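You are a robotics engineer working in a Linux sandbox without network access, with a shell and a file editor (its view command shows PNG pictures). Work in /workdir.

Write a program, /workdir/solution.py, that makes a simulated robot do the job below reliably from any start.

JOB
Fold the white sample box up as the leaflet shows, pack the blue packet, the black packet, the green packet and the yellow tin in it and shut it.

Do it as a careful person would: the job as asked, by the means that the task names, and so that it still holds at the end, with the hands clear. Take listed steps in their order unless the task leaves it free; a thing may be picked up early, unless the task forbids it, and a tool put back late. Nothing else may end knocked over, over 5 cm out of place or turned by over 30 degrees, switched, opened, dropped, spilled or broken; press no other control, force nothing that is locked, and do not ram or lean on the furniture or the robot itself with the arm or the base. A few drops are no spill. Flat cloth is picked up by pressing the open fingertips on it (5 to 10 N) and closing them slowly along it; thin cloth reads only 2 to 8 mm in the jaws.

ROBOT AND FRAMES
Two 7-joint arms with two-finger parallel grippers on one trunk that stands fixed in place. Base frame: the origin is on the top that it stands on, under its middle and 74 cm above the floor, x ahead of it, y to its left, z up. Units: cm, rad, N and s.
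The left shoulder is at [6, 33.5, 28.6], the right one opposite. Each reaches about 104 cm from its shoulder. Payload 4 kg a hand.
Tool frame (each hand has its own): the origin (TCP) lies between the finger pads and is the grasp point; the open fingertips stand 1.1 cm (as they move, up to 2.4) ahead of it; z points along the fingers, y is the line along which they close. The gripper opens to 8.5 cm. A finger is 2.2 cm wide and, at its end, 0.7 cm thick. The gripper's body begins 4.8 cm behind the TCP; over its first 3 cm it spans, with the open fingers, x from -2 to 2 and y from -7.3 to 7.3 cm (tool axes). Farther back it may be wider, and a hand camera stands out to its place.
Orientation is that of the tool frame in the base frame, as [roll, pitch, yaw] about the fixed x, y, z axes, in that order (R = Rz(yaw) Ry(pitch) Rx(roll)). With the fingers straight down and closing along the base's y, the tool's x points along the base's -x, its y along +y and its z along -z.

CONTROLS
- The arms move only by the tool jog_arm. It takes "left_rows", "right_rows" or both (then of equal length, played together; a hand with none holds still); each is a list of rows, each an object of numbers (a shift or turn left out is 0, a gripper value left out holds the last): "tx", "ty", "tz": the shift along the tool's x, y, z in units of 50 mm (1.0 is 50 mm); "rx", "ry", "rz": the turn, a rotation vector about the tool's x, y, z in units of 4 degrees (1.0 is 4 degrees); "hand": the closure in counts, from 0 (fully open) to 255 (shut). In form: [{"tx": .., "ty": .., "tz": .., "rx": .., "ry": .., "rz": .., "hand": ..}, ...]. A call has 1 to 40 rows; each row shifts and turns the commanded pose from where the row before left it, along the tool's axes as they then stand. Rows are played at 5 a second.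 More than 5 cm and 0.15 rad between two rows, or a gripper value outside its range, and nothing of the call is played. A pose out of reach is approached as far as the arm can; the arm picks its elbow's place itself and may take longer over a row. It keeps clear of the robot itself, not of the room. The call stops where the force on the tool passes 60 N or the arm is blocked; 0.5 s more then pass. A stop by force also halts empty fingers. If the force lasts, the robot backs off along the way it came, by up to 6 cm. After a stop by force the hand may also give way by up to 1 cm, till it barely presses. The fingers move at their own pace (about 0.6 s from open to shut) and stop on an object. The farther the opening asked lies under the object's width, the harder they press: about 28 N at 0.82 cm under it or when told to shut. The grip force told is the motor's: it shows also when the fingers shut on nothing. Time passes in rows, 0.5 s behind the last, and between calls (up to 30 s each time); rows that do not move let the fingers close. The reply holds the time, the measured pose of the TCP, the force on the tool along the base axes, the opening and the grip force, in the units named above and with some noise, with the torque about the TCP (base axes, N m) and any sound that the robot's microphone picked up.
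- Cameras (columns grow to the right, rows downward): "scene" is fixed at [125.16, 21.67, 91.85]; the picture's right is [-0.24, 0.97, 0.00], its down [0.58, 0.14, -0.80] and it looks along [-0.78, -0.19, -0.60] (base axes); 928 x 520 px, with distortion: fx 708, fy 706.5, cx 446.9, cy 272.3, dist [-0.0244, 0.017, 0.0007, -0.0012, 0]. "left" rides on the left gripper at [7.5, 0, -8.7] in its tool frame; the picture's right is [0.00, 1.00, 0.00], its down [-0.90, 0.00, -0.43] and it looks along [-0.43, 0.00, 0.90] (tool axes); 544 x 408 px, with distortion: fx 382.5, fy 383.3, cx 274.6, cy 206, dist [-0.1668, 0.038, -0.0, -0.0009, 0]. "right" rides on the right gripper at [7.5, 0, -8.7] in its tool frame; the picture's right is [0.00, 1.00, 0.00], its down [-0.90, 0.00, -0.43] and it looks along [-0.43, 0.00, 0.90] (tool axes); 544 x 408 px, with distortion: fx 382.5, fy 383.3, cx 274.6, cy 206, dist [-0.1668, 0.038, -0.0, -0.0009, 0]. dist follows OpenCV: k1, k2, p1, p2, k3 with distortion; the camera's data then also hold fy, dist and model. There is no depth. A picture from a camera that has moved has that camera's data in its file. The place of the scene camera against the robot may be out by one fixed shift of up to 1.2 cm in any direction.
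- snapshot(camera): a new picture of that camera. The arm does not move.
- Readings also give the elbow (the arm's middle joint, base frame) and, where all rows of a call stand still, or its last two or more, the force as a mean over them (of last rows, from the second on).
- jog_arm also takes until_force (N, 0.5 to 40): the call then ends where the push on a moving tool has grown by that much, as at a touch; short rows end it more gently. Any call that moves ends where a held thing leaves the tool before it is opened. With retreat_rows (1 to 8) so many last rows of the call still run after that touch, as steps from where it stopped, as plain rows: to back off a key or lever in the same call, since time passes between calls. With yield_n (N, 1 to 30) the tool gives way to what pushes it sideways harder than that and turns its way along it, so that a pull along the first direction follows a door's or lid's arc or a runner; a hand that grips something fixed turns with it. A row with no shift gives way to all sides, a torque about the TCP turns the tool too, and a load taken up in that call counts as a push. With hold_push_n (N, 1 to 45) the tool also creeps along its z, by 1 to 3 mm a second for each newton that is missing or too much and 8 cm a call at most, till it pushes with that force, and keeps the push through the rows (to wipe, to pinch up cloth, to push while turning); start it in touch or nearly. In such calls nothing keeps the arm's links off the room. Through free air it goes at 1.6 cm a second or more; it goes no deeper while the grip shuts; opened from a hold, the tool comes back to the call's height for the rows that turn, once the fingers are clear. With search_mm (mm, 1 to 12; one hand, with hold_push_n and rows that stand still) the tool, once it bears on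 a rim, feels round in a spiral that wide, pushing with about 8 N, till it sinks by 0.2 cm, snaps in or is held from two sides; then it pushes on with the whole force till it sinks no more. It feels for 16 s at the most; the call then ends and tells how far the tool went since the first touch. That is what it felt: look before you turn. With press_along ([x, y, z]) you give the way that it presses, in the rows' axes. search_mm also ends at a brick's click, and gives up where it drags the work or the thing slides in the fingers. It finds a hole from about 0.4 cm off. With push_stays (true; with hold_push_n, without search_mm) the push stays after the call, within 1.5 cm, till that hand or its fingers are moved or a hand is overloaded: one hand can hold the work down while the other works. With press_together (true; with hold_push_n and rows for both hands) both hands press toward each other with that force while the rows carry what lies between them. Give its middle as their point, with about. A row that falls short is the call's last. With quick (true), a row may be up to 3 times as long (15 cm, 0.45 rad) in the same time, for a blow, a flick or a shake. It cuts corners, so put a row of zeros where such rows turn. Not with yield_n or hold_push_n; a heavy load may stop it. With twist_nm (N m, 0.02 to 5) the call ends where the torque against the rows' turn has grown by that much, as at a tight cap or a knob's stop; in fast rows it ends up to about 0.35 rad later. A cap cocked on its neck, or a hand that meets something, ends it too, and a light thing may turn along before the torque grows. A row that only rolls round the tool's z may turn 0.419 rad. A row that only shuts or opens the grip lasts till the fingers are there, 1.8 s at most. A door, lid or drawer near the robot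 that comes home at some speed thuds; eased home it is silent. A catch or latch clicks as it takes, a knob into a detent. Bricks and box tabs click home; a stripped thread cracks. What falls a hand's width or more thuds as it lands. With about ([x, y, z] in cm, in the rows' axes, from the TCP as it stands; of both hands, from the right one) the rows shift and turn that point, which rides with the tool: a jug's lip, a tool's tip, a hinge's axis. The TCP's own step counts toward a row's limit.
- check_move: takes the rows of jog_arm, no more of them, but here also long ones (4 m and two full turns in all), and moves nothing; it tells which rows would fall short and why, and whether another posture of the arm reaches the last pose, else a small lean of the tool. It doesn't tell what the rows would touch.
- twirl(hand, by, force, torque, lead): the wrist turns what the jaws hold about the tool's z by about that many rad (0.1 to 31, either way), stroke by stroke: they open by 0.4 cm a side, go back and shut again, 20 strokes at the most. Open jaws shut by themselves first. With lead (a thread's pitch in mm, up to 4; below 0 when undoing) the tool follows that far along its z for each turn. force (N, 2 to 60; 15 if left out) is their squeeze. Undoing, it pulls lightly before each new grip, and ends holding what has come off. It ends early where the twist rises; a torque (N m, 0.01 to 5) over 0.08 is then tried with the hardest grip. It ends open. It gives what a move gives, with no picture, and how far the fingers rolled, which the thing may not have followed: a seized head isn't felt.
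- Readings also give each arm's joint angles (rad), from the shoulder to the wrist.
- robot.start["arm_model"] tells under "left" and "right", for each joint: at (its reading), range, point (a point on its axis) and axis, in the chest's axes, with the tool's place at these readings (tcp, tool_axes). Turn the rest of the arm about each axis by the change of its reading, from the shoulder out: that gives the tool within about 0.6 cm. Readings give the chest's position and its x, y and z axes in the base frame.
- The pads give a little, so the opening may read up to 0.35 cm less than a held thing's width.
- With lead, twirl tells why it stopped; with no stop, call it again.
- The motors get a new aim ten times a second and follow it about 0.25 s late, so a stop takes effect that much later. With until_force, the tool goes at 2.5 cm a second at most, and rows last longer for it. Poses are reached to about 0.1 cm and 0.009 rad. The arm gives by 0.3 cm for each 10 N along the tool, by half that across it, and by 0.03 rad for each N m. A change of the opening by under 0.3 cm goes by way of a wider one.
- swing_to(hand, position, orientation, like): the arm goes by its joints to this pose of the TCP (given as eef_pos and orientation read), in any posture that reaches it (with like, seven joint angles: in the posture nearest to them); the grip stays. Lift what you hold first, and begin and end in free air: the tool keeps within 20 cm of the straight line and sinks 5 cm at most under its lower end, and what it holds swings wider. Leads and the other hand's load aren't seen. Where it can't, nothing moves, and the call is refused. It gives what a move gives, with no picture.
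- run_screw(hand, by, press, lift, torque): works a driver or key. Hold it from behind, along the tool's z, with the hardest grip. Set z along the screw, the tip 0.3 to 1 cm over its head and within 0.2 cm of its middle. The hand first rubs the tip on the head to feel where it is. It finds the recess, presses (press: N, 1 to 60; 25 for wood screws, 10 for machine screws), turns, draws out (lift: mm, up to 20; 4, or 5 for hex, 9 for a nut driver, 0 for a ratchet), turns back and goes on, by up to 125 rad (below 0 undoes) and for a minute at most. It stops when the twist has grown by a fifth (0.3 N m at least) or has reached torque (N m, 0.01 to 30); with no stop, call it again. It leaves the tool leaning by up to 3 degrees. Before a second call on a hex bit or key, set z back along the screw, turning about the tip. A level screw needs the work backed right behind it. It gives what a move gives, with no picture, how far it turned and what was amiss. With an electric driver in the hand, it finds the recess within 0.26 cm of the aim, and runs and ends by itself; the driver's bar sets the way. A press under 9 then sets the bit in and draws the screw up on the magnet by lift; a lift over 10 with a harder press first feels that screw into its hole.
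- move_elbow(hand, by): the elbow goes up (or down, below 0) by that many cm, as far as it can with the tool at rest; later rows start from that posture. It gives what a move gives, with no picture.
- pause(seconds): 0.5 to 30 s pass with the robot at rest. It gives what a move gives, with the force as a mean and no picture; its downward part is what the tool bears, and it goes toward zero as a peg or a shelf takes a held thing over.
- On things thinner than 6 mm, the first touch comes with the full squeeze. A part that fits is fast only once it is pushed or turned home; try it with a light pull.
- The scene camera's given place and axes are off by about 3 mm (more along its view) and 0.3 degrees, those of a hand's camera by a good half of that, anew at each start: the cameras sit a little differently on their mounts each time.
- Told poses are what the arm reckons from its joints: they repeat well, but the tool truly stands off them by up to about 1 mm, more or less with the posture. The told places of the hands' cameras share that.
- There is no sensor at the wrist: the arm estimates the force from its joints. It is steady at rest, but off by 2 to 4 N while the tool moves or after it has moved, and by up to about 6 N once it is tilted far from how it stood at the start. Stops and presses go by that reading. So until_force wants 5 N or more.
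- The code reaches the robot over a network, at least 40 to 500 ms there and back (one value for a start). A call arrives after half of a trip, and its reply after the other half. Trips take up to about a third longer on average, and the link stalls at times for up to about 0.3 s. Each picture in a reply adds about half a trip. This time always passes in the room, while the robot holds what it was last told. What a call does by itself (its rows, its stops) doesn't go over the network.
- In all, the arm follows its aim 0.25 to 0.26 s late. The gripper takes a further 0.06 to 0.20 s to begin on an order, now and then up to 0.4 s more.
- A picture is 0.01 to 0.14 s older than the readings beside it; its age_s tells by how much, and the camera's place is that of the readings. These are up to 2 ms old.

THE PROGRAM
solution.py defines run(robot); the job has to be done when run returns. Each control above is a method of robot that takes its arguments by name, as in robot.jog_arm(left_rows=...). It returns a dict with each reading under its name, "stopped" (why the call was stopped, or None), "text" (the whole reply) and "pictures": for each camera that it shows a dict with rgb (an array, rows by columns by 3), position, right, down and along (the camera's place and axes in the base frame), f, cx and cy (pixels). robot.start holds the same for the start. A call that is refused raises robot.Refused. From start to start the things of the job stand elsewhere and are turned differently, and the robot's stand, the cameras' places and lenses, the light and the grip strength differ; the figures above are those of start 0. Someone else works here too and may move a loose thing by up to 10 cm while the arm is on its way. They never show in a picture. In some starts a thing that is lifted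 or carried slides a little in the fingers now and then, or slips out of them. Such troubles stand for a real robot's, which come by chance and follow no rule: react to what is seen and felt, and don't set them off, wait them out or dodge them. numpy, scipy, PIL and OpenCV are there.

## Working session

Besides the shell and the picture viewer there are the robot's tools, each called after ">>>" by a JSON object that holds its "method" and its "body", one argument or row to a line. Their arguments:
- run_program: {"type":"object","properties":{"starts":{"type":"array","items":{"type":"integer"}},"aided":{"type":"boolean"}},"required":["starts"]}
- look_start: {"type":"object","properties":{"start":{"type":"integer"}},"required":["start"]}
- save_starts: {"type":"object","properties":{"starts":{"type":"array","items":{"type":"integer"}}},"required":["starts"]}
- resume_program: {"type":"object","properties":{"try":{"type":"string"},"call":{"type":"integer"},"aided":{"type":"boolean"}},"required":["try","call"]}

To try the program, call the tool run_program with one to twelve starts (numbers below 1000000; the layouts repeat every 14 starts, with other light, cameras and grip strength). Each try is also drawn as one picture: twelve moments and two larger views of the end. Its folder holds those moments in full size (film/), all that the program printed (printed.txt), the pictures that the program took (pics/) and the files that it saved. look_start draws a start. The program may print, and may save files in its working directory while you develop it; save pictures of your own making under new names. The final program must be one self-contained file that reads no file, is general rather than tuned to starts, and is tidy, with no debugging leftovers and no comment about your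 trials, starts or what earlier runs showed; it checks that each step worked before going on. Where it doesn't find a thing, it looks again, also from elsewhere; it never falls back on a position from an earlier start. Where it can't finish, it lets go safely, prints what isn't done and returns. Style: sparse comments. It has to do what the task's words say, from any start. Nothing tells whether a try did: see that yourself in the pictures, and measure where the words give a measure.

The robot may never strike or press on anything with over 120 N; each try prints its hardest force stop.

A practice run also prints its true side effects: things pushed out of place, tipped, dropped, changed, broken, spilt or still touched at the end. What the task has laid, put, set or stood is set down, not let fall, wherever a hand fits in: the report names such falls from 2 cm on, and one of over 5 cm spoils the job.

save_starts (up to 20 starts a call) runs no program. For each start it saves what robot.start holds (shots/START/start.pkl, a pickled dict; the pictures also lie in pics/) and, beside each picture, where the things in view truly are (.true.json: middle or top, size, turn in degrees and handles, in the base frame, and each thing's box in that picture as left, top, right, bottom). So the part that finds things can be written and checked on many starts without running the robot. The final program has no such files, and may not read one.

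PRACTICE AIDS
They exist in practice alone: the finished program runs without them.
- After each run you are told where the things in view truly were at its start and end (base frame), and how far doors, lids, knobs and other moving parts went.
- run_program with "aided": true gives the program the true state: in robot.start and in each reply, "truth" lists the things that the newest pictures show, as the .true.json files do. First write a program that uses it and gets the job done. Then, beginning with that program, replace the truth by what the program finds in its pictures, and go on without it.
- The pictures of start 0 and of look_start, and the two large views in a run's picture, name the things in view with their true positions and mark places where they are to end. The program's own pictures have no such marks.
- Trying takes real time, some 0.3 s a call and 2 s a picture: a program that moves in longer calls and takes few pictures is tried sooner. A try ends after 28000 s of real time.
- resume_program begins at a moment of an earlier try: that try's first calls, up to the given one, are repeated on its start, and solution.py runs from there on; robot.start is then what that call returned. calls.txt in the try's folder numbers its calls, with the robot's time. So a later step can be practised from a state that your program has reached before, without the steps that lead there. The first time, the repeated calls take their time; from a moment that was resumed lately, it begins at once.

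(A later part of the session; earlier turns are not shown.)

```bash
cd /workdir; cat src/c_model.py src/d_vision.py
```

```text
# ---------------------------------------------------------------- the box and the things

# The box's frame: origin in the middle of its floor, x across, -y to the front wall, +y to the lid.
CARD = .3
SIGNS = (-1, 1)


def strip(y0, y1, half):
    return [(-half, y0), (half, y0), (half, y1), (-half, y1)]


def mirrored(outline, sx, sy=1):
    return [(sx * x, sy * y) for x, y in outline]


# name: parent, direction away from the hinge, the hinge's distance along it, outline on the flat blank
PANELS = {
    'floor': (None, Y, 0, strip(-7.66, 7.66, 8.65)),
    'front': ('floor', -Y, 7.66, strip(-7.66, -12.78, 8.79)),
    'top': ('front', -Y, 12.78, strip(-12.78, -13.43, 8.4)),
    'inner': ('top', -Y, 13.43, strip(-13.43, -18.45, 8.15)),
    'back': ('floor', Y, 7.66, strip(7.66, 12.77, 8.7)),
    'lid': ('back', Y, 12.77, strip(12.77, 27.04, 8.19)),
    'flap': ('lid', Y, 27.04, [(-7.7, 27.04), (7.7, 27.04), (6.5, 31.25), (-6.5, 31.25)]),
    **{('side', s): ('floor', s * X, 8.65, mirrored([(8.65, -7.35), (13.74, -7.35), (13.74, 7.35), (8.65, 7.35)], s))
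       for s in SIGNS},
    **{('ear', s, t): (('side', s), t * Y, 7.33,
                       mirrored([(8.95, 7.33), (13.55, 7.33), (13.55, 11.3), (12.55, 13.26), (8.95, 13.26)], s, t))
       for s in SIGNS for t in SIGNS},
    **{('wing', s): ('lid', s * X, 8.19, mirrored([(8.19, 13.4), (9.2, 13.6), (10.4, 14.8), (11.5, 16.3), (12.4, 18),
                                                    (12.4, 24.6), (8.19, 26.3)], s)) for s in SIGNS},
}
# name: length, width, height
THINGS = {'blue packet': (7, 3.6, 1.9), 'black packet': (6.6, 3, 1.7), 'green packet': (5.2, 4, 1.9),
          'yellow tin': (4.8, 4.8, 1.8)}
SLOTS = {'blue packet': (-3.2, -2.4), 'black packet': (3.4, 3.4), 'green packet': (3.1, -3.3), 'yellow tin': (-2.7, 4.3)}


def panels(angles):
    """Each panel's mid-plane outline and inner normal in the box's frame."""
    frames, out = {None: (np.eye(3), np.zeros(3))}, {}
    for name, (parent, away, distance, outline) in PANELS.items():
        R, t = frames[parent]
        hinge, Q = away * distance + CARD / 2 * Z, spin(np.cross(away, Z), np.radians(angles.get(name, 0)))
        R, t = frames[name] = R @ Q, t + R @ (hinge - Q @ hinge)
        out[name] = np.c_[outline, np.full(len(outline), CARD / 2)] @ R.T + t, R[:, 2]
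    return out


def edge_points(outline, spacing):
    return np.concatenate([np.linspace(a, b, int(norm(b - a) / spacing) + 1, endpoint=False)
                           for a, b in zip(outline, np.roll(outline, -1, 0))])


def box_points(angles, spacing=2.5):
    """Points on the edges of all panels and within the large ones."""
    shape = panels(angles)
    outlines = [mid for mid, _ in shape.values()]
    outlines += [(shape[k][0] + shape[k][0].mean(0)) / 2 for k in ('floor', 'lid')]
    points = np.concatenate([edge_points(outline, spacing) for outline in outlines])
    return points[np.unique(np.round(points / spacing * 2), axis=0, return_index=True)[1]]


def box_middle(angles):
    return np.mean([mid.mean(0) for mid, _ in panels(angles).values()], 0) * [1, 1, 0] + 2 * Y


def from_thing(name, place, points):
    """Distance across the table from a thing's outline."""
    p, half = abs(to_local(place, points)[..., :2]), np.array(THINGS[name][:2]) / 2
    if 'tin' in name:
        return norm(p) - half[0]
    return norm(np.maximum(p - half, 0)) + np.minimum((p - half).max(-1), 0)


def footprint(name):
    a, b = np.array(THINGS[name][:2]) / 2
    if 'tin' in name:
        return np.array([a * polar(t) for t in range(0, 360, 20)])
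    return np.array([(-a, -b), (a, -b), (a, b), (-a, b)])


def solid(name, place):
    outline = footprint(name)
    return to_base(place, np.concatenate([np.c_[outline, np.full(len(outline), z)] for z in (0, THINGS[name][2])]))


# ---------------------------------------------------------------- seeing

GRID_ORIGIN, GRID_SHAPE = np.array([-30., -90.]), (130, 180)
WOOD = np.array([.11, -.11])  # log(red/green), log(blue/green) of light wood against white
GROUND = np.dstack([*(np.indices(GRID_SHAPE) + GRID_ORIGIN[:, None, None]), np.zeros(GRID_SHAPE)])


def ramp(value, start, end):
    return np.clip((value - start) / (end - start), 0, 1)


def fill(mask, outline, label=1):
    cv2.fillConvexPoly(mask, np.round(np.clip(outline, -2e4, 2e4) * 16).astype(np.int32), label, cv2.LINE_8, 4)


def grow(mask, by):
    return cv2.distanceTransform((mask == 0).astype(np.uint8), cv2.DIST_L2, 5) <= by


def on_grid(outlines):
    mask = np.zeros(GRID_SHAPE, np.uint8)
    for outline in outlines:
        fill(mask, cv2.convexHull((outline[:, :2] - GRID_ORIGIN)[:, ::-1].astype(np.float32))[:, 0])
    return mask > 0


def from_grid(grid, points):
    return ndimage.map_coordinates(grid, np.moveaxis(points[..., :2] - GRID_ORIGIN, -1, 0), order=1, mode='nearest')


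class View:
    """An undistorted picture with the robot masked out and its colours measured against white."""

    def __init__(self, camera, picture, bodies, room=None):
        self.camera, self.eye = camera, np.array(picture['position'], float)
        self.axes = np.array([picture[k] for k in ('right', 'down', 'along')], float)
        rgb = cv2.GaussianBlur(np.asarray(picture['rgb'], np.float32), (0, 0), .8)
        self.shape = rgb.shape[:2]
        self.centre, self.f = np.array([picture['cx'], picture['cy']]), picture['f'] * .94
        lens = [np.array([[fx, 0, self.centre[0]], [0, fy, self.centre[1]], [0, 0, 1]])
                for fx, fy in ((picture['f'], picture.get('fy', picture['f'])), (self.f, self.f))]
        rgb = cv2.undistort(rgb, lens[0], np.array(picture.get('dist', [0] * 5), float), None, lens[1])
        self.bright = rgb.max(-1)
        self.chroma = np.log((rgb[..., ::2] + 6) / (rgb[..., 1:2] + 6))
        dip = cv2.morphologyEx(self.bright, cv2.MORPH_BLACKHAT, np.ones((9, 9), np.uint8))
        self.valid = ndimage.binary_erosion(self.bright > 0, iterations=2) & ~self.robot_mask(bodies)
        self.open = self.valid & ~room.hides(self) if room else self.valid
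        self.lines = cv2.GaussianBlur(dip / (dip + self.bright + 20) * self.open, (0, 0), 1)

    def robot_mask(self, bodies):
        mask = np.zeros(self.shape, np.uint8)
        for hand, centres in bodies.items():
            count = 6 if hand == self.camera else len(RADII)
            for centre, radius in zip(centres[:count], RADII):
                depth = (centre - self.eye) @ self.axes[2]
                if depth > radius + 1:
                    cv2.circle(mask, tuple(int(c) for c in self.project(centre)),
                               int(self.f * (radius + (.35 if hand == self.camera else 1.5)) / depth), 1, -1)
        return mask > 0

    def balance(self, white, level):
        """warm is 0 on card and 1 on the table top; tint is the colour across that direction."""
        self.level = level
        relative = (self.chroma - white) / (WOOD @ WOOD)
        self.warm, self.tint = relative @ WOOD, relative @ [-WOOD[1], WOOD[0]]
        self.lit, self.tone = ramp(self.bright / level, .2, .35), np.log(self.bright / level + .12, dtype=np.float32)
        off_white = np.hypot(np.maximum(self.warm, -.5 * self.warm), .7 * self.tint)
        self.card = ((1 - 2 * ramp(off_white, .3, .7)) * self.lit * self.open).astype(np.float32)
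        self.shaded_card = np.maximum(self.card, -.25 * ramp(self.bright / level, .6, .8) * (self.card < 0), dtype=np.float32)
        self.table = (self.warm > .5) & (self.warm < 2.2) & (abs(self.tint) < .6) & (self.lit > .5) & self.valid

    def project(self, points):
        d = (points - self.eye) @ self.axes.T
        return self.centre + self.f * d[..., :2] / np.maximum(d[..., 2:], .5)

    def sample(self, image, points):
        uv = self.project(points).astype(np.float32)
        return cv2.remap(image.astype(np.float32), uv[..., 0], uv[..., 1], cv2.INTER_LINEAR)

    def box_mask(self, place, shape):
        """1 on the box, 2 on outer faces that stand up: the table's light tints those."""
        mask, eye = np.zeros(self.shape, np.uint8), to_local(place, self.eye)
        faces = [(mid, normal, np.sign((eye - mid[0]) @ normal)) for mid, normal in shape.values()]
        for label in (1, 2):
            for mid, normal, side in faces:
                if label == 1 + (side < 0 and normal[2] > -.5):
                    fill(mask, self.project(to_base(place, mid + normal * CARD / 2 * side)), label)
        return mask

    def thing_mask(self, name, place):
        mask = np.zeros(self.shape, np.uint8)
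        fill(mask, cv2.convexHull(self.project(solid(name, place)).astype(np.float32))[:, 0])
        return mask

    def contrast(self, name, place):
        """How much of the outline of a packet's top shows as an edge, 0 to 1."""
        half, u = np.array(THINGS[name][:2]) / 2, np.linspace(-.85, .85, 9)
        rims = [np.array([(*corner, THINGS[name][2]) for s in SIGNS for t in u for corner in ((s * a, t * b), (t * a, s * b))])
                for a, b in (half - .2, half + .2)]
        inside, outside = self.sample(self.tone, to_base(place, rims))
        return ramp(abs(outside - inside), .03, .25).mean()

    def colour(self, name):
        """How well each pixel has the colour of a thing, 0 to 1."""
        warm, tint = self.warm, self.tint
        if 'blue' in name:
            likeness = ramp(-warm, .6, 1.3) * ramp(warm / np.minimum(tint, -.01), .9, 1.5)
        elif 'green' in name:
            likeness = ramp(-tint, .6, 1.2) * ramp(-warm / np.maximum(-tint, .01), -.35, -.15) * ramp(warm - tint, 0, .3)
        elif 'yellow' in name:
            likeness = ramp(warm, 1.7, 2.3) * ramp(tint / np.maximum(warm, .01), -1.15, -.9) * ramp(-tint, .3, .6)
        else:
            sharp = abs(cv2.Laplacian(cv2.GaussianBlur(self.tone, (0, 0), 1), cv2.CV_32F)) > .05  # shadows are soft
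            dark = ramp(self.bright / self.level, .62, .42) * ramp(np.hypot(warm, tint), .9, .6) * self.valid
            return dark * (.3 + .7 * grow(sharp, .7 * self.f / self.eye[2]))
        return likeness * ramp(self.bright / self.level, .12, .22) * self.valid


def guess_white(views):
    """A camera's white and its brightness, from the pair of colours that white things and wood make."""
    chroma = np.concatenate([v.chroma[v.valid & (v.bright > 90)][::5] for v in views])
    bright = np.concatenate([v.bright[v.valid & (v.bright > 90)][::5] for v in views])
    counts = ndimage.gaussian_filter(np.histogram2d(*chroma.T, 80, [(-.4, .4)] * 2, weights=bright ** 3)[0], 1.5)
    wood = np.roll(counts, np.round(-100 * WOOD).astype(int), (0, 1))
    white = np.array(np.unravel_index((np.sqrt(counts) * wood).argmax(), counts.shape)) / 100 - .395
    return white, np.percentile(bright[norm(chroma - white) < .06], 80)


def climb(score, start, steps, rounds):
    """Pattern search with halving steps."""
    at, steps = np.array(start, float), np.array(steps, float)
    best = score(at)
    for _ in range(rounds):
        for _ in range(8):
            before = best
            for move in np.r_[np.diag(steps), -np.diag(steps)]:
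                value = score(at + move) if move.any() else best
                if value > best:
                    at, best = at + move, value
            if best == before:
                break
        steps /= 2
    return at, best


def overlap(image, mask):
    return cv2.mean(image, mask)[0] * cv2.countNonZero(mask)


def search(evidence, outlines, yaws, rim):
    """Per grid cell, the best match of a shape against its rim, and the yaw of that match."""
    half = int(max(norm(o[:, :2]).max() for o in outlines) + rim) + 2
    scores = []
    for yaw in yaws:
        mask = np.zeros((8 * half + 4, 8 * half + 4), np.uint8)
        for outline in outlines:
            fill(mask, to_base((half + .375, half + .375, yaw), outline)[:, 1::-1] * 4)
        ring = grow(mask > 0, 4 * rim) & (mask == 0)
        kernel = cv2.resize((mask / mask.sum() - ring / ring.sum()), (2 * half + 1,) * 2, interpolation=cv2.INTER_AREA)
        scores.append(cv2.filter2D(evidence.astype(float), -1, 16 * kernel, borderType=cv2.BORDER_CONSTANT))
    return np.max(scores, 0), np.array(yaws)[np.argmax(scores, 0)]


def peaks(scores, yaws, count, spacing):
    scores = scores.copy()
    for _ in range(count):
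        cell = np.unravel_index(scores.argmax(), GRID_SHAPE)
        yield np.r_[GROUND[cell][:2], yaws[cell]]
        scores[norm(GROUND - GROUND[cell]) < spacing] = -9


def mosaic(views, image, height):
    seen = sum(v.sample(v.valid, GROUND + height * Z) for v in views)
    return sum(v.sample(image(v), GROUND + height * Z) for v in views) / (seen + .3)


def weight(view, place):
    """Makes pixel counts comparable between views; the hands' cameras are the better calibrated."""
    return (norm(view.eye - place * [1, 1, 0]) / view.f) ** 2 * (.15 if view.camera == 'scene' else 1)


def fit_box(views, place, angles, loose=(), step=1.):
    """Fits the box's silhouette and cut edges: its place, the angles of the hinges named in loose, and a score."""
    weights = [weight(v, place) for v in views]
    angles, expected, middle = dict(angles), angles, box_middle(angles)

    def covered(at, shape):
        masks = [v.box_mask(at, shape) for v in views]
        return sum(w * (overlap(v.card, mask & 1) + overlap(v.shaded_card, mask & 2))
                   for v, w, mask in zip(views, weights, masks))

    def slide(at, first, rounds):
        shape = panels(angles)

        def placed(move):
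            yaw = at[2] + move[2]
            return np.r_[(to_base(at, middle + [*move[:2], 0]) - to_base((0, 0, yaw), middle))[:2], yaw]
        return placed(climb(lambda move: covered(placed(move), shape), (0, 0, 0), first * np.array([1, 1, 3]), rounds)[0])

    def rate(name, angle):
        shape = panels({**angles, name: angle})
        edge = edge_points(shape[name][0], .25)
        edge = to_base(place, edge[edge[:, 2] > max(edge[:, 2].max() - 1.2, 1.5)])
        lines = sum(v.sample(v.lines, edge[None]).sum() for v in views if v.camera != 'scene' and len(edge))
        return covered(place, shape) + .5 * lines - .01 * abs(angle - expected.get(name, 0))

    for _ in range(4):
        place, before = slide(place, step, int(np.log2(step / .05)) + 1), dict(angles)
        for name in loose:
            coarse = max(range(0, 106, 3), key=lambda a: rate(name, a))
            angles[name] = max(range(coarse - 2, coarse + 3), key=lambda a: rate(name, a))
        if all(abs(angles[name] - before.get(name, 0)) < 6 for name in loose):
            break
    place = slide(place, .2, 3) if loose else place
    return place, angles, covered(place, panels(angles))


def box_match(views, place, angles):
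    """Share of the outline that the pictures confirm, and the area of card that they show."""
    shape, good, total, area = panels(angles), 0, 1e-6, 0
    for v in views:
        labels, w = v.box_mask(place, shape), weight(v, place)
        mask, px = labels > 0, v.f / norm(v.eye - place * [1, 1, 0])
        inside, outside = grow(~mask, 1.5 * px) & ~grow(~mask, .3 * px), grow(mask, 1.5 * px) & ~grow(mask, .3 * px)
        votes = np.r_[v.card[inside & (labels == 1)], -v.card[outside]]
        good, total, area = good + w * votes[votes > 0].sum(), total + w * abs(votes).sum(), area + w * (v.card[mask] > 0).sum()
    return good / total, area


def find_box(views, angles, where=True, yaws=range(0, 360, 5)):
    outlines = [mid for mid, _ in panels(angles).values()]
    scores, yaws = search(mosaic(views, lambda v: v.card, CARD), outlines, yaws, 3)
    fits = [fit_box(views, place, angles)[0] for place in peaks(np.where(where, scores, -9), yaws, 3, 5)]
    return max(fits, key=lambda place: box_match(views, place, angles)[0])


def displaced(a, b):
    return max(norm(a[:2] - b[:2]), abs(wrap(a[2] - b[2])) / 5)


def in_view(views, name, place):
    return [v for v in views if v.sample(v.valid, solid(name, place)[None]).mean() > .85]


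def thing_evidence(view, name, box):
    """Positive on the thing's colour and on glare, negative on table, box and other colours."""
    colour = view.colour(name)
    grey = ramp(np.hypot(np.maximum(view.warm, -.5 * view.warm), view.tint), .6, .35) * view.valid
    glare = grey * ~grow(view.box_mask(box[0], panels(box[1])) > 0, 2)
    plain = view.valid * ramp(view.bright / view.level, .12, .25)
    return np.maximum(colour, .4 * glare) - plain * (1 - np.maximum(colour, glare)), colour


def fit_thing(views, name, place, box, step=.8, turns=(0, 45, 90, 135)):
    """Returns the fitted place and how well shape and colour agree, 0 to 1."""
    place = np.array(place, float)
    views = in_view(views, name, place)
    if not views:
        return place, 0
    maps = [thing_evidence(v, name, box) for v in views]
    images, weights = [m[0].astype(np.float32) for m in maps], [weight(v, place) for v in views]

    def score(at):
        return sum(w * overlap(image, v.thing_mask(name, at)) + (12 * v.contrast(name, at) if 'black' in name else 0)
                   for v, image, w in zip(views, images, weights))
    turns, scale = ((0,), np.array([1, 1, 0])) if 'tin' in name else (turns, np.array([1, 1, 15]))
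    place = max((climb(score, place + [0, 0, t], step * scale, 2) for t in turns), key=lambda fit: fit[1])[0]
    place = climb(score, place, .2 * scale, 3)[0]
    marks = []
    for v, (image, colour) in zip(views, maps):
        mask, px = v.thing_mask(name, place) > 0, v.f / norm(v.eye - place * [1, 1, 0])
        ring = grow(mask, 1.2 * px) & ~grow(mask, .4 * px)
        inside, around = (cv2.mean(np.dstack([image > 0, image > .2, colour]), m.astype(np.uint8)) for m in (mask, ring))
        marks.append((inside[0] - around[1], inside[2]))
    shape, colour = np.average(marks, 0, weights)
    return place, shape * ramp(colour, 0, .25)


def find_thing(views, name, box, where):
    """The best match for a thing among the grid cells in where."""
    def image(v):
        evidence, colour = thing_evidence(v, name, box)
        return np.maximum(evidence, 0) * .5 + colour
    scores, yaws = search(mosaic(views, image, 1.2), [solid(name, np.zeros(3))[:len(footprint(name))]],
                          range(0, 180, 30), 2)
    remote = norm(GROUND[..., :2] - box[0][:2]) / 400
    fits = [fit_thing(views, name, place, box) for place in peaks(scores - remote - 9 * ~where, yaws, 4, 5)]
    fits = [(place, quality * (from_grid(grow(where, 1) * 1., place[None])[0] > .5)) for place, quality in fits]
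    return max(fits, key=lambda fit: fit[1] - norm(fit[0][:2] - box[0][:2]) / 300)


class Room:
    """What stands around the work. Space is free where a camera saw table or floor through it."""
    LEVELS = np.arange(0, 29, 2.)

    def __init__(self, views, blank, things):
        shape = panels({})
        loose = on_grid([solid(*thing) for thing in things.items()])
        cleared = grow(on_grid([to_base(blank, mid) for mid, _ in shape.values()]), 1.5) | grow(loose, 2.5)
        vivid = np.concatenate([np.arctan2(v.tint, v.warm)[v.valid & (np.hypot(v.warm, v.tint) > 2.5)] for v in views])
        hue = np.median(vivid)
        floors = [v.valid & (np.hypot(v.warm, v.tint) > 2) & (abs(np.arctan2(v.tint, v.warm) - hue) < .25) for v in views]
        bare = []
        for v, floor in zip(views, floors):
            card = v.box_mask(blank, shape) > 0
            rim = grow(card, 9) & ~grow(card, 4) & v.valid
            if (~(v.table | floor) & rim).sum() > .06 * rim.sum():
                card[:] = False
            seen = v.table | floor | card & (v.card > 0)
            bare.append(ndimage.binary_erosion(ndimage.binary_closing(seen, iterations=3), iterations=2))
        columns = from_columns(GROUND) < 1.5
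        table = sum(v.sample(v.table, GROUND) > .5 for v in views)
        floor = sum(v.sample(floor, GROUND) > .5 for v, floor in zip(views, floors))
        wood = ndimage.binary_opening((table > 2 * floor) & ~cleared, iterations=2)
        labels = ndimage.label(ndimage.binary_closing(wood | cleared, iterations=2) & (wood | (floor == 0)))[0]
        top = wood & (labels == np.bincount(labels[cleared & (labels > 0)]).argmax())
        self.top = on_grid([GROUND[top | loose]]) & (floor <= table)
        self.inland = ndimage.distance_transform_edt(self.top) - ndimage.distance_transform_edt(~self.top)
        layers = []
        for z in self.LEVELS:
            hidden = sum(v.sample(image, GROUND + z * Z) > .5 for v, image in zip(views, bare)) == 0
            if z == 0:
                hidden = ndimage.binary_opening(hidden & ~cleared & ~columns & (self.inland > -3), np.ones((2, 2)))
            else:
                hidden &= grow(layers[-1], 1.5) & ~columns & ~(cleared & (z < 9))
            layers.append(hidden)
        self.solid = np.dstack(layers)
        self.roomy = (ndimage.uniform_filter(layers[0] * 1., 13) < .45) & (self.inland > -1) & ~columns
        self.distance = ndimage.distance_transform_edt(~self.solid, sampling=(1, 1, 2))

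    def free(self, points):
        """Distance to the nearest fixed thing other than the table top and the robot."""
        index = np.concatenate([points[..., :2] - GRID_ORIGIN, points[..., 2:] / 2], -1)
        distance = ndimage.map_coordinates(self.distance, np.moveaxis(index, -1, 0), order=1, mode='nearest')
        return np.hypot(distance, np.maximum(points[..., 2] - self.LEVELS[-1], 0))

    def clearance(self, centres):
        own = from_columns(centres[..., :-1, :]) - RADII[:-1]
        return np.minimum((self.free(centres) - RADII).min(-1), own.min(-1))

    def hides(self, view):
        """Pixels that show a fixed thing or the robot's stand."""
        v, u = np.mgrid[3.5:view.shape[0]:8, 3.5:view.shape[1]:8]
        rays = np.dstack([(u - view.centre[0]) / view.f, (v - view.centre[1]) / view.f, 1 + 0 * u]) @ view.axes
        heights = np.arange(.5, min(view.eye[2], 60), 1.5)[:, None, None, None]
        points = view.eye + rays * (heights - view.eye[2]) / np.minimum(rays[..., 2:], -.05)
        hit = (np.minimum(self.free(points), from_columns(points)) < .8).any(0)
        return cv2.resize(hit.astype(np.uint8), view.shape[::-1], interpolation=cv2.INTER_NEAREST) > 0
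```

```bash
cd /workdir; cat src/e_steps.py
```

```text
# ---------------------------------------------------------------- the folds, in the box's frame

Grasp = namedtuple('Grasp', 'p R width opening drawback')


def tip(point, R, gap=OPEN, edge=0., grip=None, push=(0, 0, 0)):
    """The pose that puts the fingertips' middle, plus edge, at point."""
    return np.asarray(point, float) - edge - R[:, 2] * tip_ahead(gap), R, gap if grip is None else grip, np.array(push)


def nudge(point, toward, lean=0, gap=OPEN, push=(0, 0, 0)):
    """Both fingertips side by side, their leading edge at point, the camera trailing."""
    R = facing(down(toward, lean), -toward)
    return tip(point, R, gap, -1.1 * R[:, 0], push=push)


def raised(pose, by):
    return (pose[0] + by * Z, *pose[1:3])


def centres_of(poses):
    return np.array([p + hand_balls(gap) @ R.T for p, R, gap, *_ in poses])


def key_poses(poses):
    """The first pose and the few others that differ most, in their order."""
    shapes = centres_of(poses)[:, [0, 7, HAND_BALLS - 1]]
    chosen = [0]
    while True:
        away = norm(shapes[:, None] - shapes[chosen]).max(-1).min(-1)
        if away.max() < 4.5 or len(chosen) == 7:
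            return [poses[i] for i in sorted(chosen)]
        chosen.append(away.argmax())


class Way:
    """One hand's part in a step: named stretches of poses, begun from a hover above the first."""

    def __init__(self, drawback=0., hover=7., foot=(0, 0), **stretches):
        self.stretches, self.drawback, self.foot = stretches, drawback, foot
        self.poses = [pose for stretch in stretches.values() for pose in stretch]
        self.hover = raised(self.poses[0], hover)
        self.keys = key_poses([self.hover] + self.poses)
        self.centres = centres_of(self.poses)
        self.helpers = [None]

    def __getitem__(self, name):
        return self.stretches[name]

    def from_points(self, points):
        return (norm(self.centres[:, :, None] - points) - RADII[:HAND_BALLS, None]).min(initial=9)

    def low(self):
        """Points that outline where the hand comes down to the height of the things."""
        radii = np.broadcast_to(RADII[:HAND_BALLS], self.centres.shape[:2])
        low = self.centres[..., 2] - radii < 2.2
        return np.concatenate([self.centres[low] + radii[low][:, None] * d for d in (X, -X, Y, -Y)])


def holders(work, spots, away, standing, gap=0):
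    """Ways for the other hand to press the blank down, clear of the working hand and the standing walls."""
    walls = box_points(standing, 1)
    walls, found = walls[walls[:, 2] > 1], []
    for lean, turn, side in itertools.product((0, 20, 35), (0, 45, -45, 90, -90), (1, -1)):
        back = spin(Z, np.radians(turn)) @ away
        R = facing(down(-back, lean), side * back)
        for rank, spot in enumerate(spots):
            touch = tip((*spot, CARD + 1.1 * sin(lean)), R, gap)
            way = Way(lean / 60 + rank * .2, foot=spot, press=[raised(touch, .8), touch])
            if (way.from_points(walls) > .1 and (lean or side > 0)
                    and apart(work.centres, way.centres[1], HAND, HAND).min() > 2.4):
                found.append(way)
                break
    return sorted(found, key=lambda way: way.drawback)


class Step:
    """goal: the hinge angles that it leaves; least: what its own hinge has to measure then;
    halfway: shapes that a failure may leave; feet: points that need the table under them, and by how much."""
    feet, least, halfway, focus, manner = [], 0, [], (0, 0), {}

    def sweep(self, angles):
        before = box_points(angles)
        moved = [box_points({**angles, **{k: a * u + angles.get(k, 0) * (1 - u) for k, a in self.goal.items()}})
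                 for u in (.5, 1)]
        points = np.concatenate([before] + moved)
        return points[np.unique(np.round(points / 2), axis=0, return_index=True)[1]]


class Crease(Step):
    """Lifts a flat panel by the friction on its edge, gets under it and overbends it, as it springs back."""

    def __init__(self, hinge, point, length, over, dwell, rest, least, spots, standing, gap=OPEN):
        self.name, self.goal, self.least, self.dwell = hinge, {hinge: rest}, least, dwell
        self.out = out = PANELS[hinge][1]
        self.feet, self.focus = [(*point, -.5)], (0, 0 if point[1] < 10 else 17)
        self.radial = radial = lambda a: out * cos(a) + Z * sin(a)
        along = lambda a: Z * cos(a) - out * sin(a)

        def at(u, z, lean=0, push=(0, 0, 0)):
            return nudge((*point, z) + u * out, -out, lean, gap, push)

        def arc(a, r):
            return r * cos(a) + .15 * sin(a), .15 + r * sin(a) - .15 * cos(a)

        self.lifted = 30 if over else 52
        ways = dict(
            catch=[at(length + .9, 1), at(length + .8, 0, 0, -Z), at(length, 0, 0, -Z),
                   at(length, 0, 0, -12 * out - Z)],
            lift=[at(*arc(a, length), 0, -12 * radial(a) + 2 * along(a)) for a in (0, 4, 15, 30, 42, 52)
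                  if a <= self.lifted],
            back=[at(*arc(self.lifted / 2.3, length)), at(length + .7, .9 if over else 1.5)])
        if over:
            ways['under'] = [at(length + .5, 0), at(length, 0, 0, -7 * out)] + [
                at(length * cos(a), length * (sin(a) - sin(8)), 0, -7 * radial(a) + 2 * along(a)) for a in (25, 42)]
            ways['over'] = [at(length * cos(60), .6 * length, 8, -4 * out), at(*arc(90, .7 * length), 12, -5 * out)] + [
                at(*arc(a, .72 * length), np.clip(165 - a, 0, 12), 5.5 * along(a)) for a in np.linspace(105, over, 5)]
            ways['leave'] = [at(*arc(a, .75 * length), 12) for a in (145, 120) if a < over] + [
                at(*arc(90, .8 * length), 12), at(2, .9 * length, 12), at(3, 8, 12)]
        work = Way(**ways)
        work.helpers = holders(work, spots, -out, standing)
        self.works = [work]

    def perform(self, act, way):
        act.hold()
        caught = act.angles.get(self.name, 0) > 9
        for _ in range(0 if caught else 3):
            act.work(way['catch'][1:], .4)
            act.settle_on(way['catch'][-1], self.out)
            act.work(way['lift'], .35)
            caught = act.bears(way['lift'][-1], -self.radial(self.lifted)) > .4
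            act.work(way['back'], .6)
            if caught:
                break
        if 'over' not in way.stretches:
            return need(caught, 'the edge slipped off the fingers')
        act.work(way['under'], .45)
        act.work(way['over'], .6)
        act.rig.wait(self.dwell)
        act.work(way['leave'], 1.2)


class Ear(Step):
    """Turns an ear in with one finger while the other backs the side wall."""
    least = 68

    def __init__(self, s, t):
        self.name = ('ear', s, t)
        self.goal = {self.name: 86}

        def at(a, flip, z=1.3, u=.4, v=-.6):
            ear, inward = t * Y * cos(a) - s * X * sin(a), -t * Y * sin(a) - s * X * cos(a)
            corner = np.array([s * (8.65 + u + 1.1 * cos(a) + .35 * sin(a)), t * (7.33 + v), z])
            return tip(corner + ear * 1.65, facing(-Z, -flip * inward), 2.6)

        self.works = [Way(hover=6, near=[at(0, f, u=3), at(0, f, u=1.5)],
                          turn=[at(a, f) for a in range(0, 91, 15)] + [at(90, f, v=-3.3)],
                          leave=[at(90, f, v=0), at(90, f, v=2.5), at(90, f, 7, v=2.8)]) for f in SIGNS]
        spots = [(0, -13), (-3 * s, -13)] if t > 0 else [(0, 13), (0, 19)]
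        for work in self.works:
            work.helpers = holders(work, spots, -t * Y, WALLS, 6)

    def perform(self, act, way):
        act.hold()
        act.work(way['near'], 2)
        act.work(way['turn'], .6)
        act.rig.wait(1.5)
        act.work(way['leave'], 1.2)


class Front(Step):
    """Pulls the front wall up, rolls the inner wall over the ears and presses its tabs into the floor."""
    name, goal, least, feet = 'front', {'front': 90, 'top': 80, 'inner': 100}, 80, [(0, -7, 1.5)]
    halfway = [{'front': 47, 'top': 7, 'inner': 11}, {'front': 51, 'top': 40, 'inner': 62}]

    def __init__(self):
        self.works = [self.way(flip) for flip in SIGNS]
        for work in self.works:
            work.helpers = holders(work, [(0, 2.5), (0, 4)], Y, WALLS)

    @staticmethod
    def way(flip):
        def at(u, z, lean, gap, finger=0, grip=None):
            R = facing(down(Y, lean), flip * X)
            outward = R[:, 1] * np.sign(-R[1, 1])
            return tip((0, -7.66 - u, z), R, gap, finger * outward * gap / 2, grip)

        def pinch(a, lean, grip=0):
            return at(5.12 * cos(a) + .25 + 2.45 * sin(lean), .15 + 5.12 * sin(a) + 2.45 * cos(lean), lean, 0, 0, grip)

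        def bear(lean, z, grip, y=0, push=0):
            R = facing(down(flip * X, lean), flip * X)
            return np.array([0, -7.16 + y, z]), R, grip, -push * Z

        return Way(
            hover=5,
            scoop=[at(11.8, 4, 25, 4.5, 1), at(11.6, .45, 25, 4.5, 1), at(10.3, .5, 25, 4.5, 1), at(8.6, 1.7, 25, 4.5, 1)]
            + [pinch(0, 25)] * 4,
            pull=[pinch(a, 25 - a / 3) for a in (15, 30, 45, 60, 75, 92)],
            free=[pinch(75, 10), pinch(55, 25)] + [pinch(55, 25, 4.3)] * 3 + [at(9, 13, 22, 4.3), at(10.5, 12, 22, 4.3, -1)],
            roll=[at(u, z, 22, 4.3, -1) for u, z in ((8.5, 7.3), (5, 8), (2.5, 8.7), (0, 8.8), (-2, 8.1), (-3.2, 6.7))],
            tuck=[at(.35, z, lean, 3.9, 1) for z, lean in ((4.3, 22), (3, 12), (2.4, 0))],
            close=[at(.35, 2.4, 0, gap, 1) for gap in (3.1, 2.3, 1.5)],
            lean=[bear(0, 4.7, 1.5), bear(45, 4, 1.5), bear(45, 3.5, 1.5)],
            press=[bear(45, 3.5, .5)] * 3 + [bear(45, 2.9, .5, y, 32) for y in (0, -.4, .4, 0)],
            harder=[bear(45, 2.9, 0, 0, 32)] * 2 + [bear(45, 2.9, 0, y, 44) for y in (0, -.5, .5, 0)],
            ease=[bear(45, 2.9, 1.5, 0, 12)] * 2 + [bear(45, 3.5, 1.5)],
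            leave=[bear(45, 3.5, 3)] * 2 + [bear(45, 5, 3.5), bear(45, 10, 3.5)])

    def perform(self, act, way):
        act.hold()
        if act.angles.get('front', 0) < 25:
            act.work(way['scoop'][1:2], 1.5)
            act.work(way['scoop'][2:], .5)
            need(act.rig.gap(act.worker) > .12, 'the inner wall is not between the fingers')
            act.work(way['pull'], .6)
            act.rig.wait(2)
            act.work(way['free'], 1.2)
        act.rig.heard = ''
        act.hold()
        act.work(way['roll'][:1], 2)
        act.work(way['roll'][1:], .6)
        act.work(way['tuck'], .4)
        act.work(way['close'], .2)
        act.work(way['lean'], .6)
        for _ in range(3):
            act.work(way['press'], .25)
            act.work(way['harder'], .25)
            act.work(way['ease'], .4)
            if act.rig.heard.count('click') >= 2:
                break
        act.work(way['leave'], 1)
        need(act.rig.heard.count('click') >= 2, 'the tabs did not click home')


def rear(y, z, push=(0, 0, 0)):
    return nudge((0, y, z), -Y, 30, push=push)


def fore(y, z, lean=0, push=(0, 0, 0)):
    return nudge((0, y, z), Y, lean, push=push)


def front_pinches():
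    return [[pinch] + [(*pinch[:2], .45)] * 3
            for pinch in (tip((0, -7.33, 2.6), facing(-Z, flip * X), 1, grip=3.5) for flip in SIGNS)]


class Back(Step):
    """Swings the lid up by the root of its flap, so that it comes to rest high enough to get under it."""
    name, goal, least, feet, focus = 'back', {'back': 27}, 18, [(0, -7.6, 1.5), (0, 7.6, 1.5)], (0, 14)

    def __init__(self):
        def swing(a):
            end = [7.66, .15] + 5.11 * polar(.78 * a) + 14.27 * polar(a)
            return rear(*(end + (1.6 + a / 100) * polar(a + 64)), -(Y * cos(a) + Z * sin(a)))

        work = Way(near=[rear(30, 1.6), rear(28.4, 1.6)], swing=[swing(a) for a in (0, 5, 12, 22, 35, 50, 65, 80)],
                   leave=[swing(a) for a in (65, 50, 35)] + [rear(28, 11)])
        work.helpers = [Way(pinch=pinch, leave=pinch[:1] * 3) for pinch in front_pinches()]
        self.works = [work]

    def sweep(self, angles):
        return np.concatenate([box_points({**angles, 'back': a, 'lid': a / 4}) for a in (0, 32, 64)])

    def perform(self, act, way):
        act.help(act.other['pinch'])
        act.work(way['near'], .7)
        act.work(way['swing'], 1.2)
        act.rig.wait(2)
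        act.work(way['leave'], 1.2)
        act.help(act.other['leave'])


class Lid(Step):
    """Raises the back wall, tips the lid over its hinge, tucks the flap in and presses the lid level."""
    name, goal, least = 'lid', {'back': 90, 'lid': 90, 'flap': 90}, 84
    feet, manner = [(0, -7.6, 1.5), (0, 7.6, 1.5), (0, 0, 6.5)], {'tilts': (-20, -8), 'height': 26, 'count': 2}
    halfway = [{'back': 52, 'lid': 15}, {'back': 52, 'lid': 52}, {'back': 85, 'lid': 60}]

    def __init__(self):
        def on_lid(a, s):
            return [7.66, 5.26] + s * polar(90 + a) + .15 * polar(a)

        def on_flap(short, a):
            return [7.66, 5.26] + 14.27 * polar(180 - short) + 2.2 * polar(180 - short + a) + .15 * polar(90 - short + a)

        work = Way(
            up=[rear(*p) for p in ((29, 4), (24.8, 4), (23.5, 6), (20.5, 10.3), (16, 14), (12.8, 14.3), (10, 11.5),
                                   (7.9, 8.6))],
            wait=[rear(9.5, 8.4)],
            start=[rear(*on_lid(a, 3.5), -3 * Y) for a in (5, 20)],
            tip=[rear(*on_lid(a, 3.5), -3 * Y) for a in (35, 45)] + [rear(*on_lid(60, 3.2), -3 * Y - 2 * Z)],
            pin=[rear(*on_lid(60, 1), -3 * Y - f * Z) for f in (6, 13)],
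            leave=[rear(*on_lid(60, 1)), rear(9, 9)])
        work.helpers = [Way(
            pinch=pinch,
            let_go=pinch[:1] * 3 + [raised(pinch[0], 5), (pinch[0][0] + 5 * Z - 6 * Y, *pinch[0][1:3]), fore(-13, 7)],
            stop=[fore(-12, 2), fore(-7.85, 2)],
            duck=[fore(-7.85, 2.5, 30)],
            reach=[fore(-12, 4, 30), fore(-12, 14, 15), fore(*on_flap(30, 59) + [-.7, 1.3], 15)],
            tuck=[fore(*on_flap(*pair), 15) for pair in ((30, 59), (26, 80), (22, 100), (17, 105), (12, 102))],
            over=[fore(-8, 7, 15), fore(-8, 11, 10), fore(-3, 11, 5)],
            press=[fore(-3, 7), fore(-3, 5.35)],
            leave=[fore(-3, 6.2), fore(-3, 10)]) for pinch in front_pinches()]
        self.works = [work]

    def sweep(self, angles):
        return np.concatenate([box_points({**angles, 'back': a, 'lid': b}) for a, b in ((25, 0), (55, 10), (90, 0))])

    def perform(self, act, way):
        other = act.other
        act.help(other['pinch'])
        act.work(way['up'], 1.2)
        act.rig.wait(2)
        act.work(way['wait'])
        act.help(other['let_go'], 3)
        act.help(other['stop'], 1.2)
        act.work(way['start'], .6)
        act.help(other['duck'], .6)
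        act.work(way['tip'], .6)
        act.work(way['pin'], .4)
        act.help(other['reach'], 2)
        act.help(other['tuck'], .4)
        act.help(other['over'], 1.2)
        act.help(other['press'], .5)
        act.rig.wait(3)
        act.work(way['leave'], .5)
        act.help(other['leave'][:1], .3)
        act.help(other['leave'][1:], 2)


def grasps(name):
    """Ways to hold a thing, in its own frame."""
    found = []
    rolls = range(0, 360, 45 if 'tin' in name else 90)
    for cant, lean, roll, spare in itertools.product((0, 14, -14), (0, 15, -15, 30, -30), rolls, (2.5, 1.2)):
        width = THINGS[name][roll % 180 == 0]
        R = spin(Z, np.radians(roll)) @ spin(X, np.radians(cant)) @ spin(Y, np.radians(lean)) @ facing(-Z, X)
        pose = tip((0, 0, .5 + .9 * abs(sin(lean)) + (width / 2 + .4) * abs(sin(cant))), R, width)
        drawback = abs(lean) / 30 + abs(cant) / 4 + 2 * (width > THINGS[name][1]) + 1.5 * (spare < 2)
        found.append(Grasp(pose[0], R, width, min(width + spare, OPEN), drawback))
    return sorted(found, key=lambda grasp: grasp.drawback)


class Pack(Step):
    """Only tells the planner that a hand has to reach a thing's slot."""
    goal, feet = {}, [(0, 0, 4)]

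    def __init__(self, name):
        self.name = name
        self.works = [Way(g.drawback, put=placed((*SLOTS[name], 90), [(g.p, g.R, g.width + .8)]))
                      for g in grasps(name) if g.drawback < .6 and abs(g.R[1, 1]) > .9]


WALLS = {**{('side', s): 88 for s in SIGNS}, **{('ear', s, t): 86 for s in SIGNS for t in SIGNS}}


def all_steps():
    """Groups in their order; within a group any order will do."""
    tray = {**WALLS, **Front.goal}
    wings = {('wing', s): 92 for s in SIGNS}
    return [
        [Crease(('side', s), (8.65 * s, 0), 5.1, 153, 5, 88, 80, [(-3 * s, 0), (-5 * s, 0)], {('side', -s): 88})
         for s in SIGNS],
        [Ear(s, t) for s in SIGNS for t in SIGNS],
        [Crease('inner', (0, -13.1), 5.53, 0, 0, 18, 0, [(0, -1), (0, 2.5)], WALLS)],
        [Front()],
        [Crease(('wing', s), (8.19 * s, 21.3), 4.22, 166, 2, 92, 84, [(-3 * s, 20), (-4.8 * s, 20)],
                {**tray, ('wing', -s): 92}, 4.5) for s in SIGNS]
        + [Crease('flap', (0, 27.04), 4.2, 112, 2, 63, 45, [(0, 18), (0, 16)], {**tray, **wings})],
        *([Pack(name)] for name in THINGS),
        [Back()],
        [Lid()]]
```

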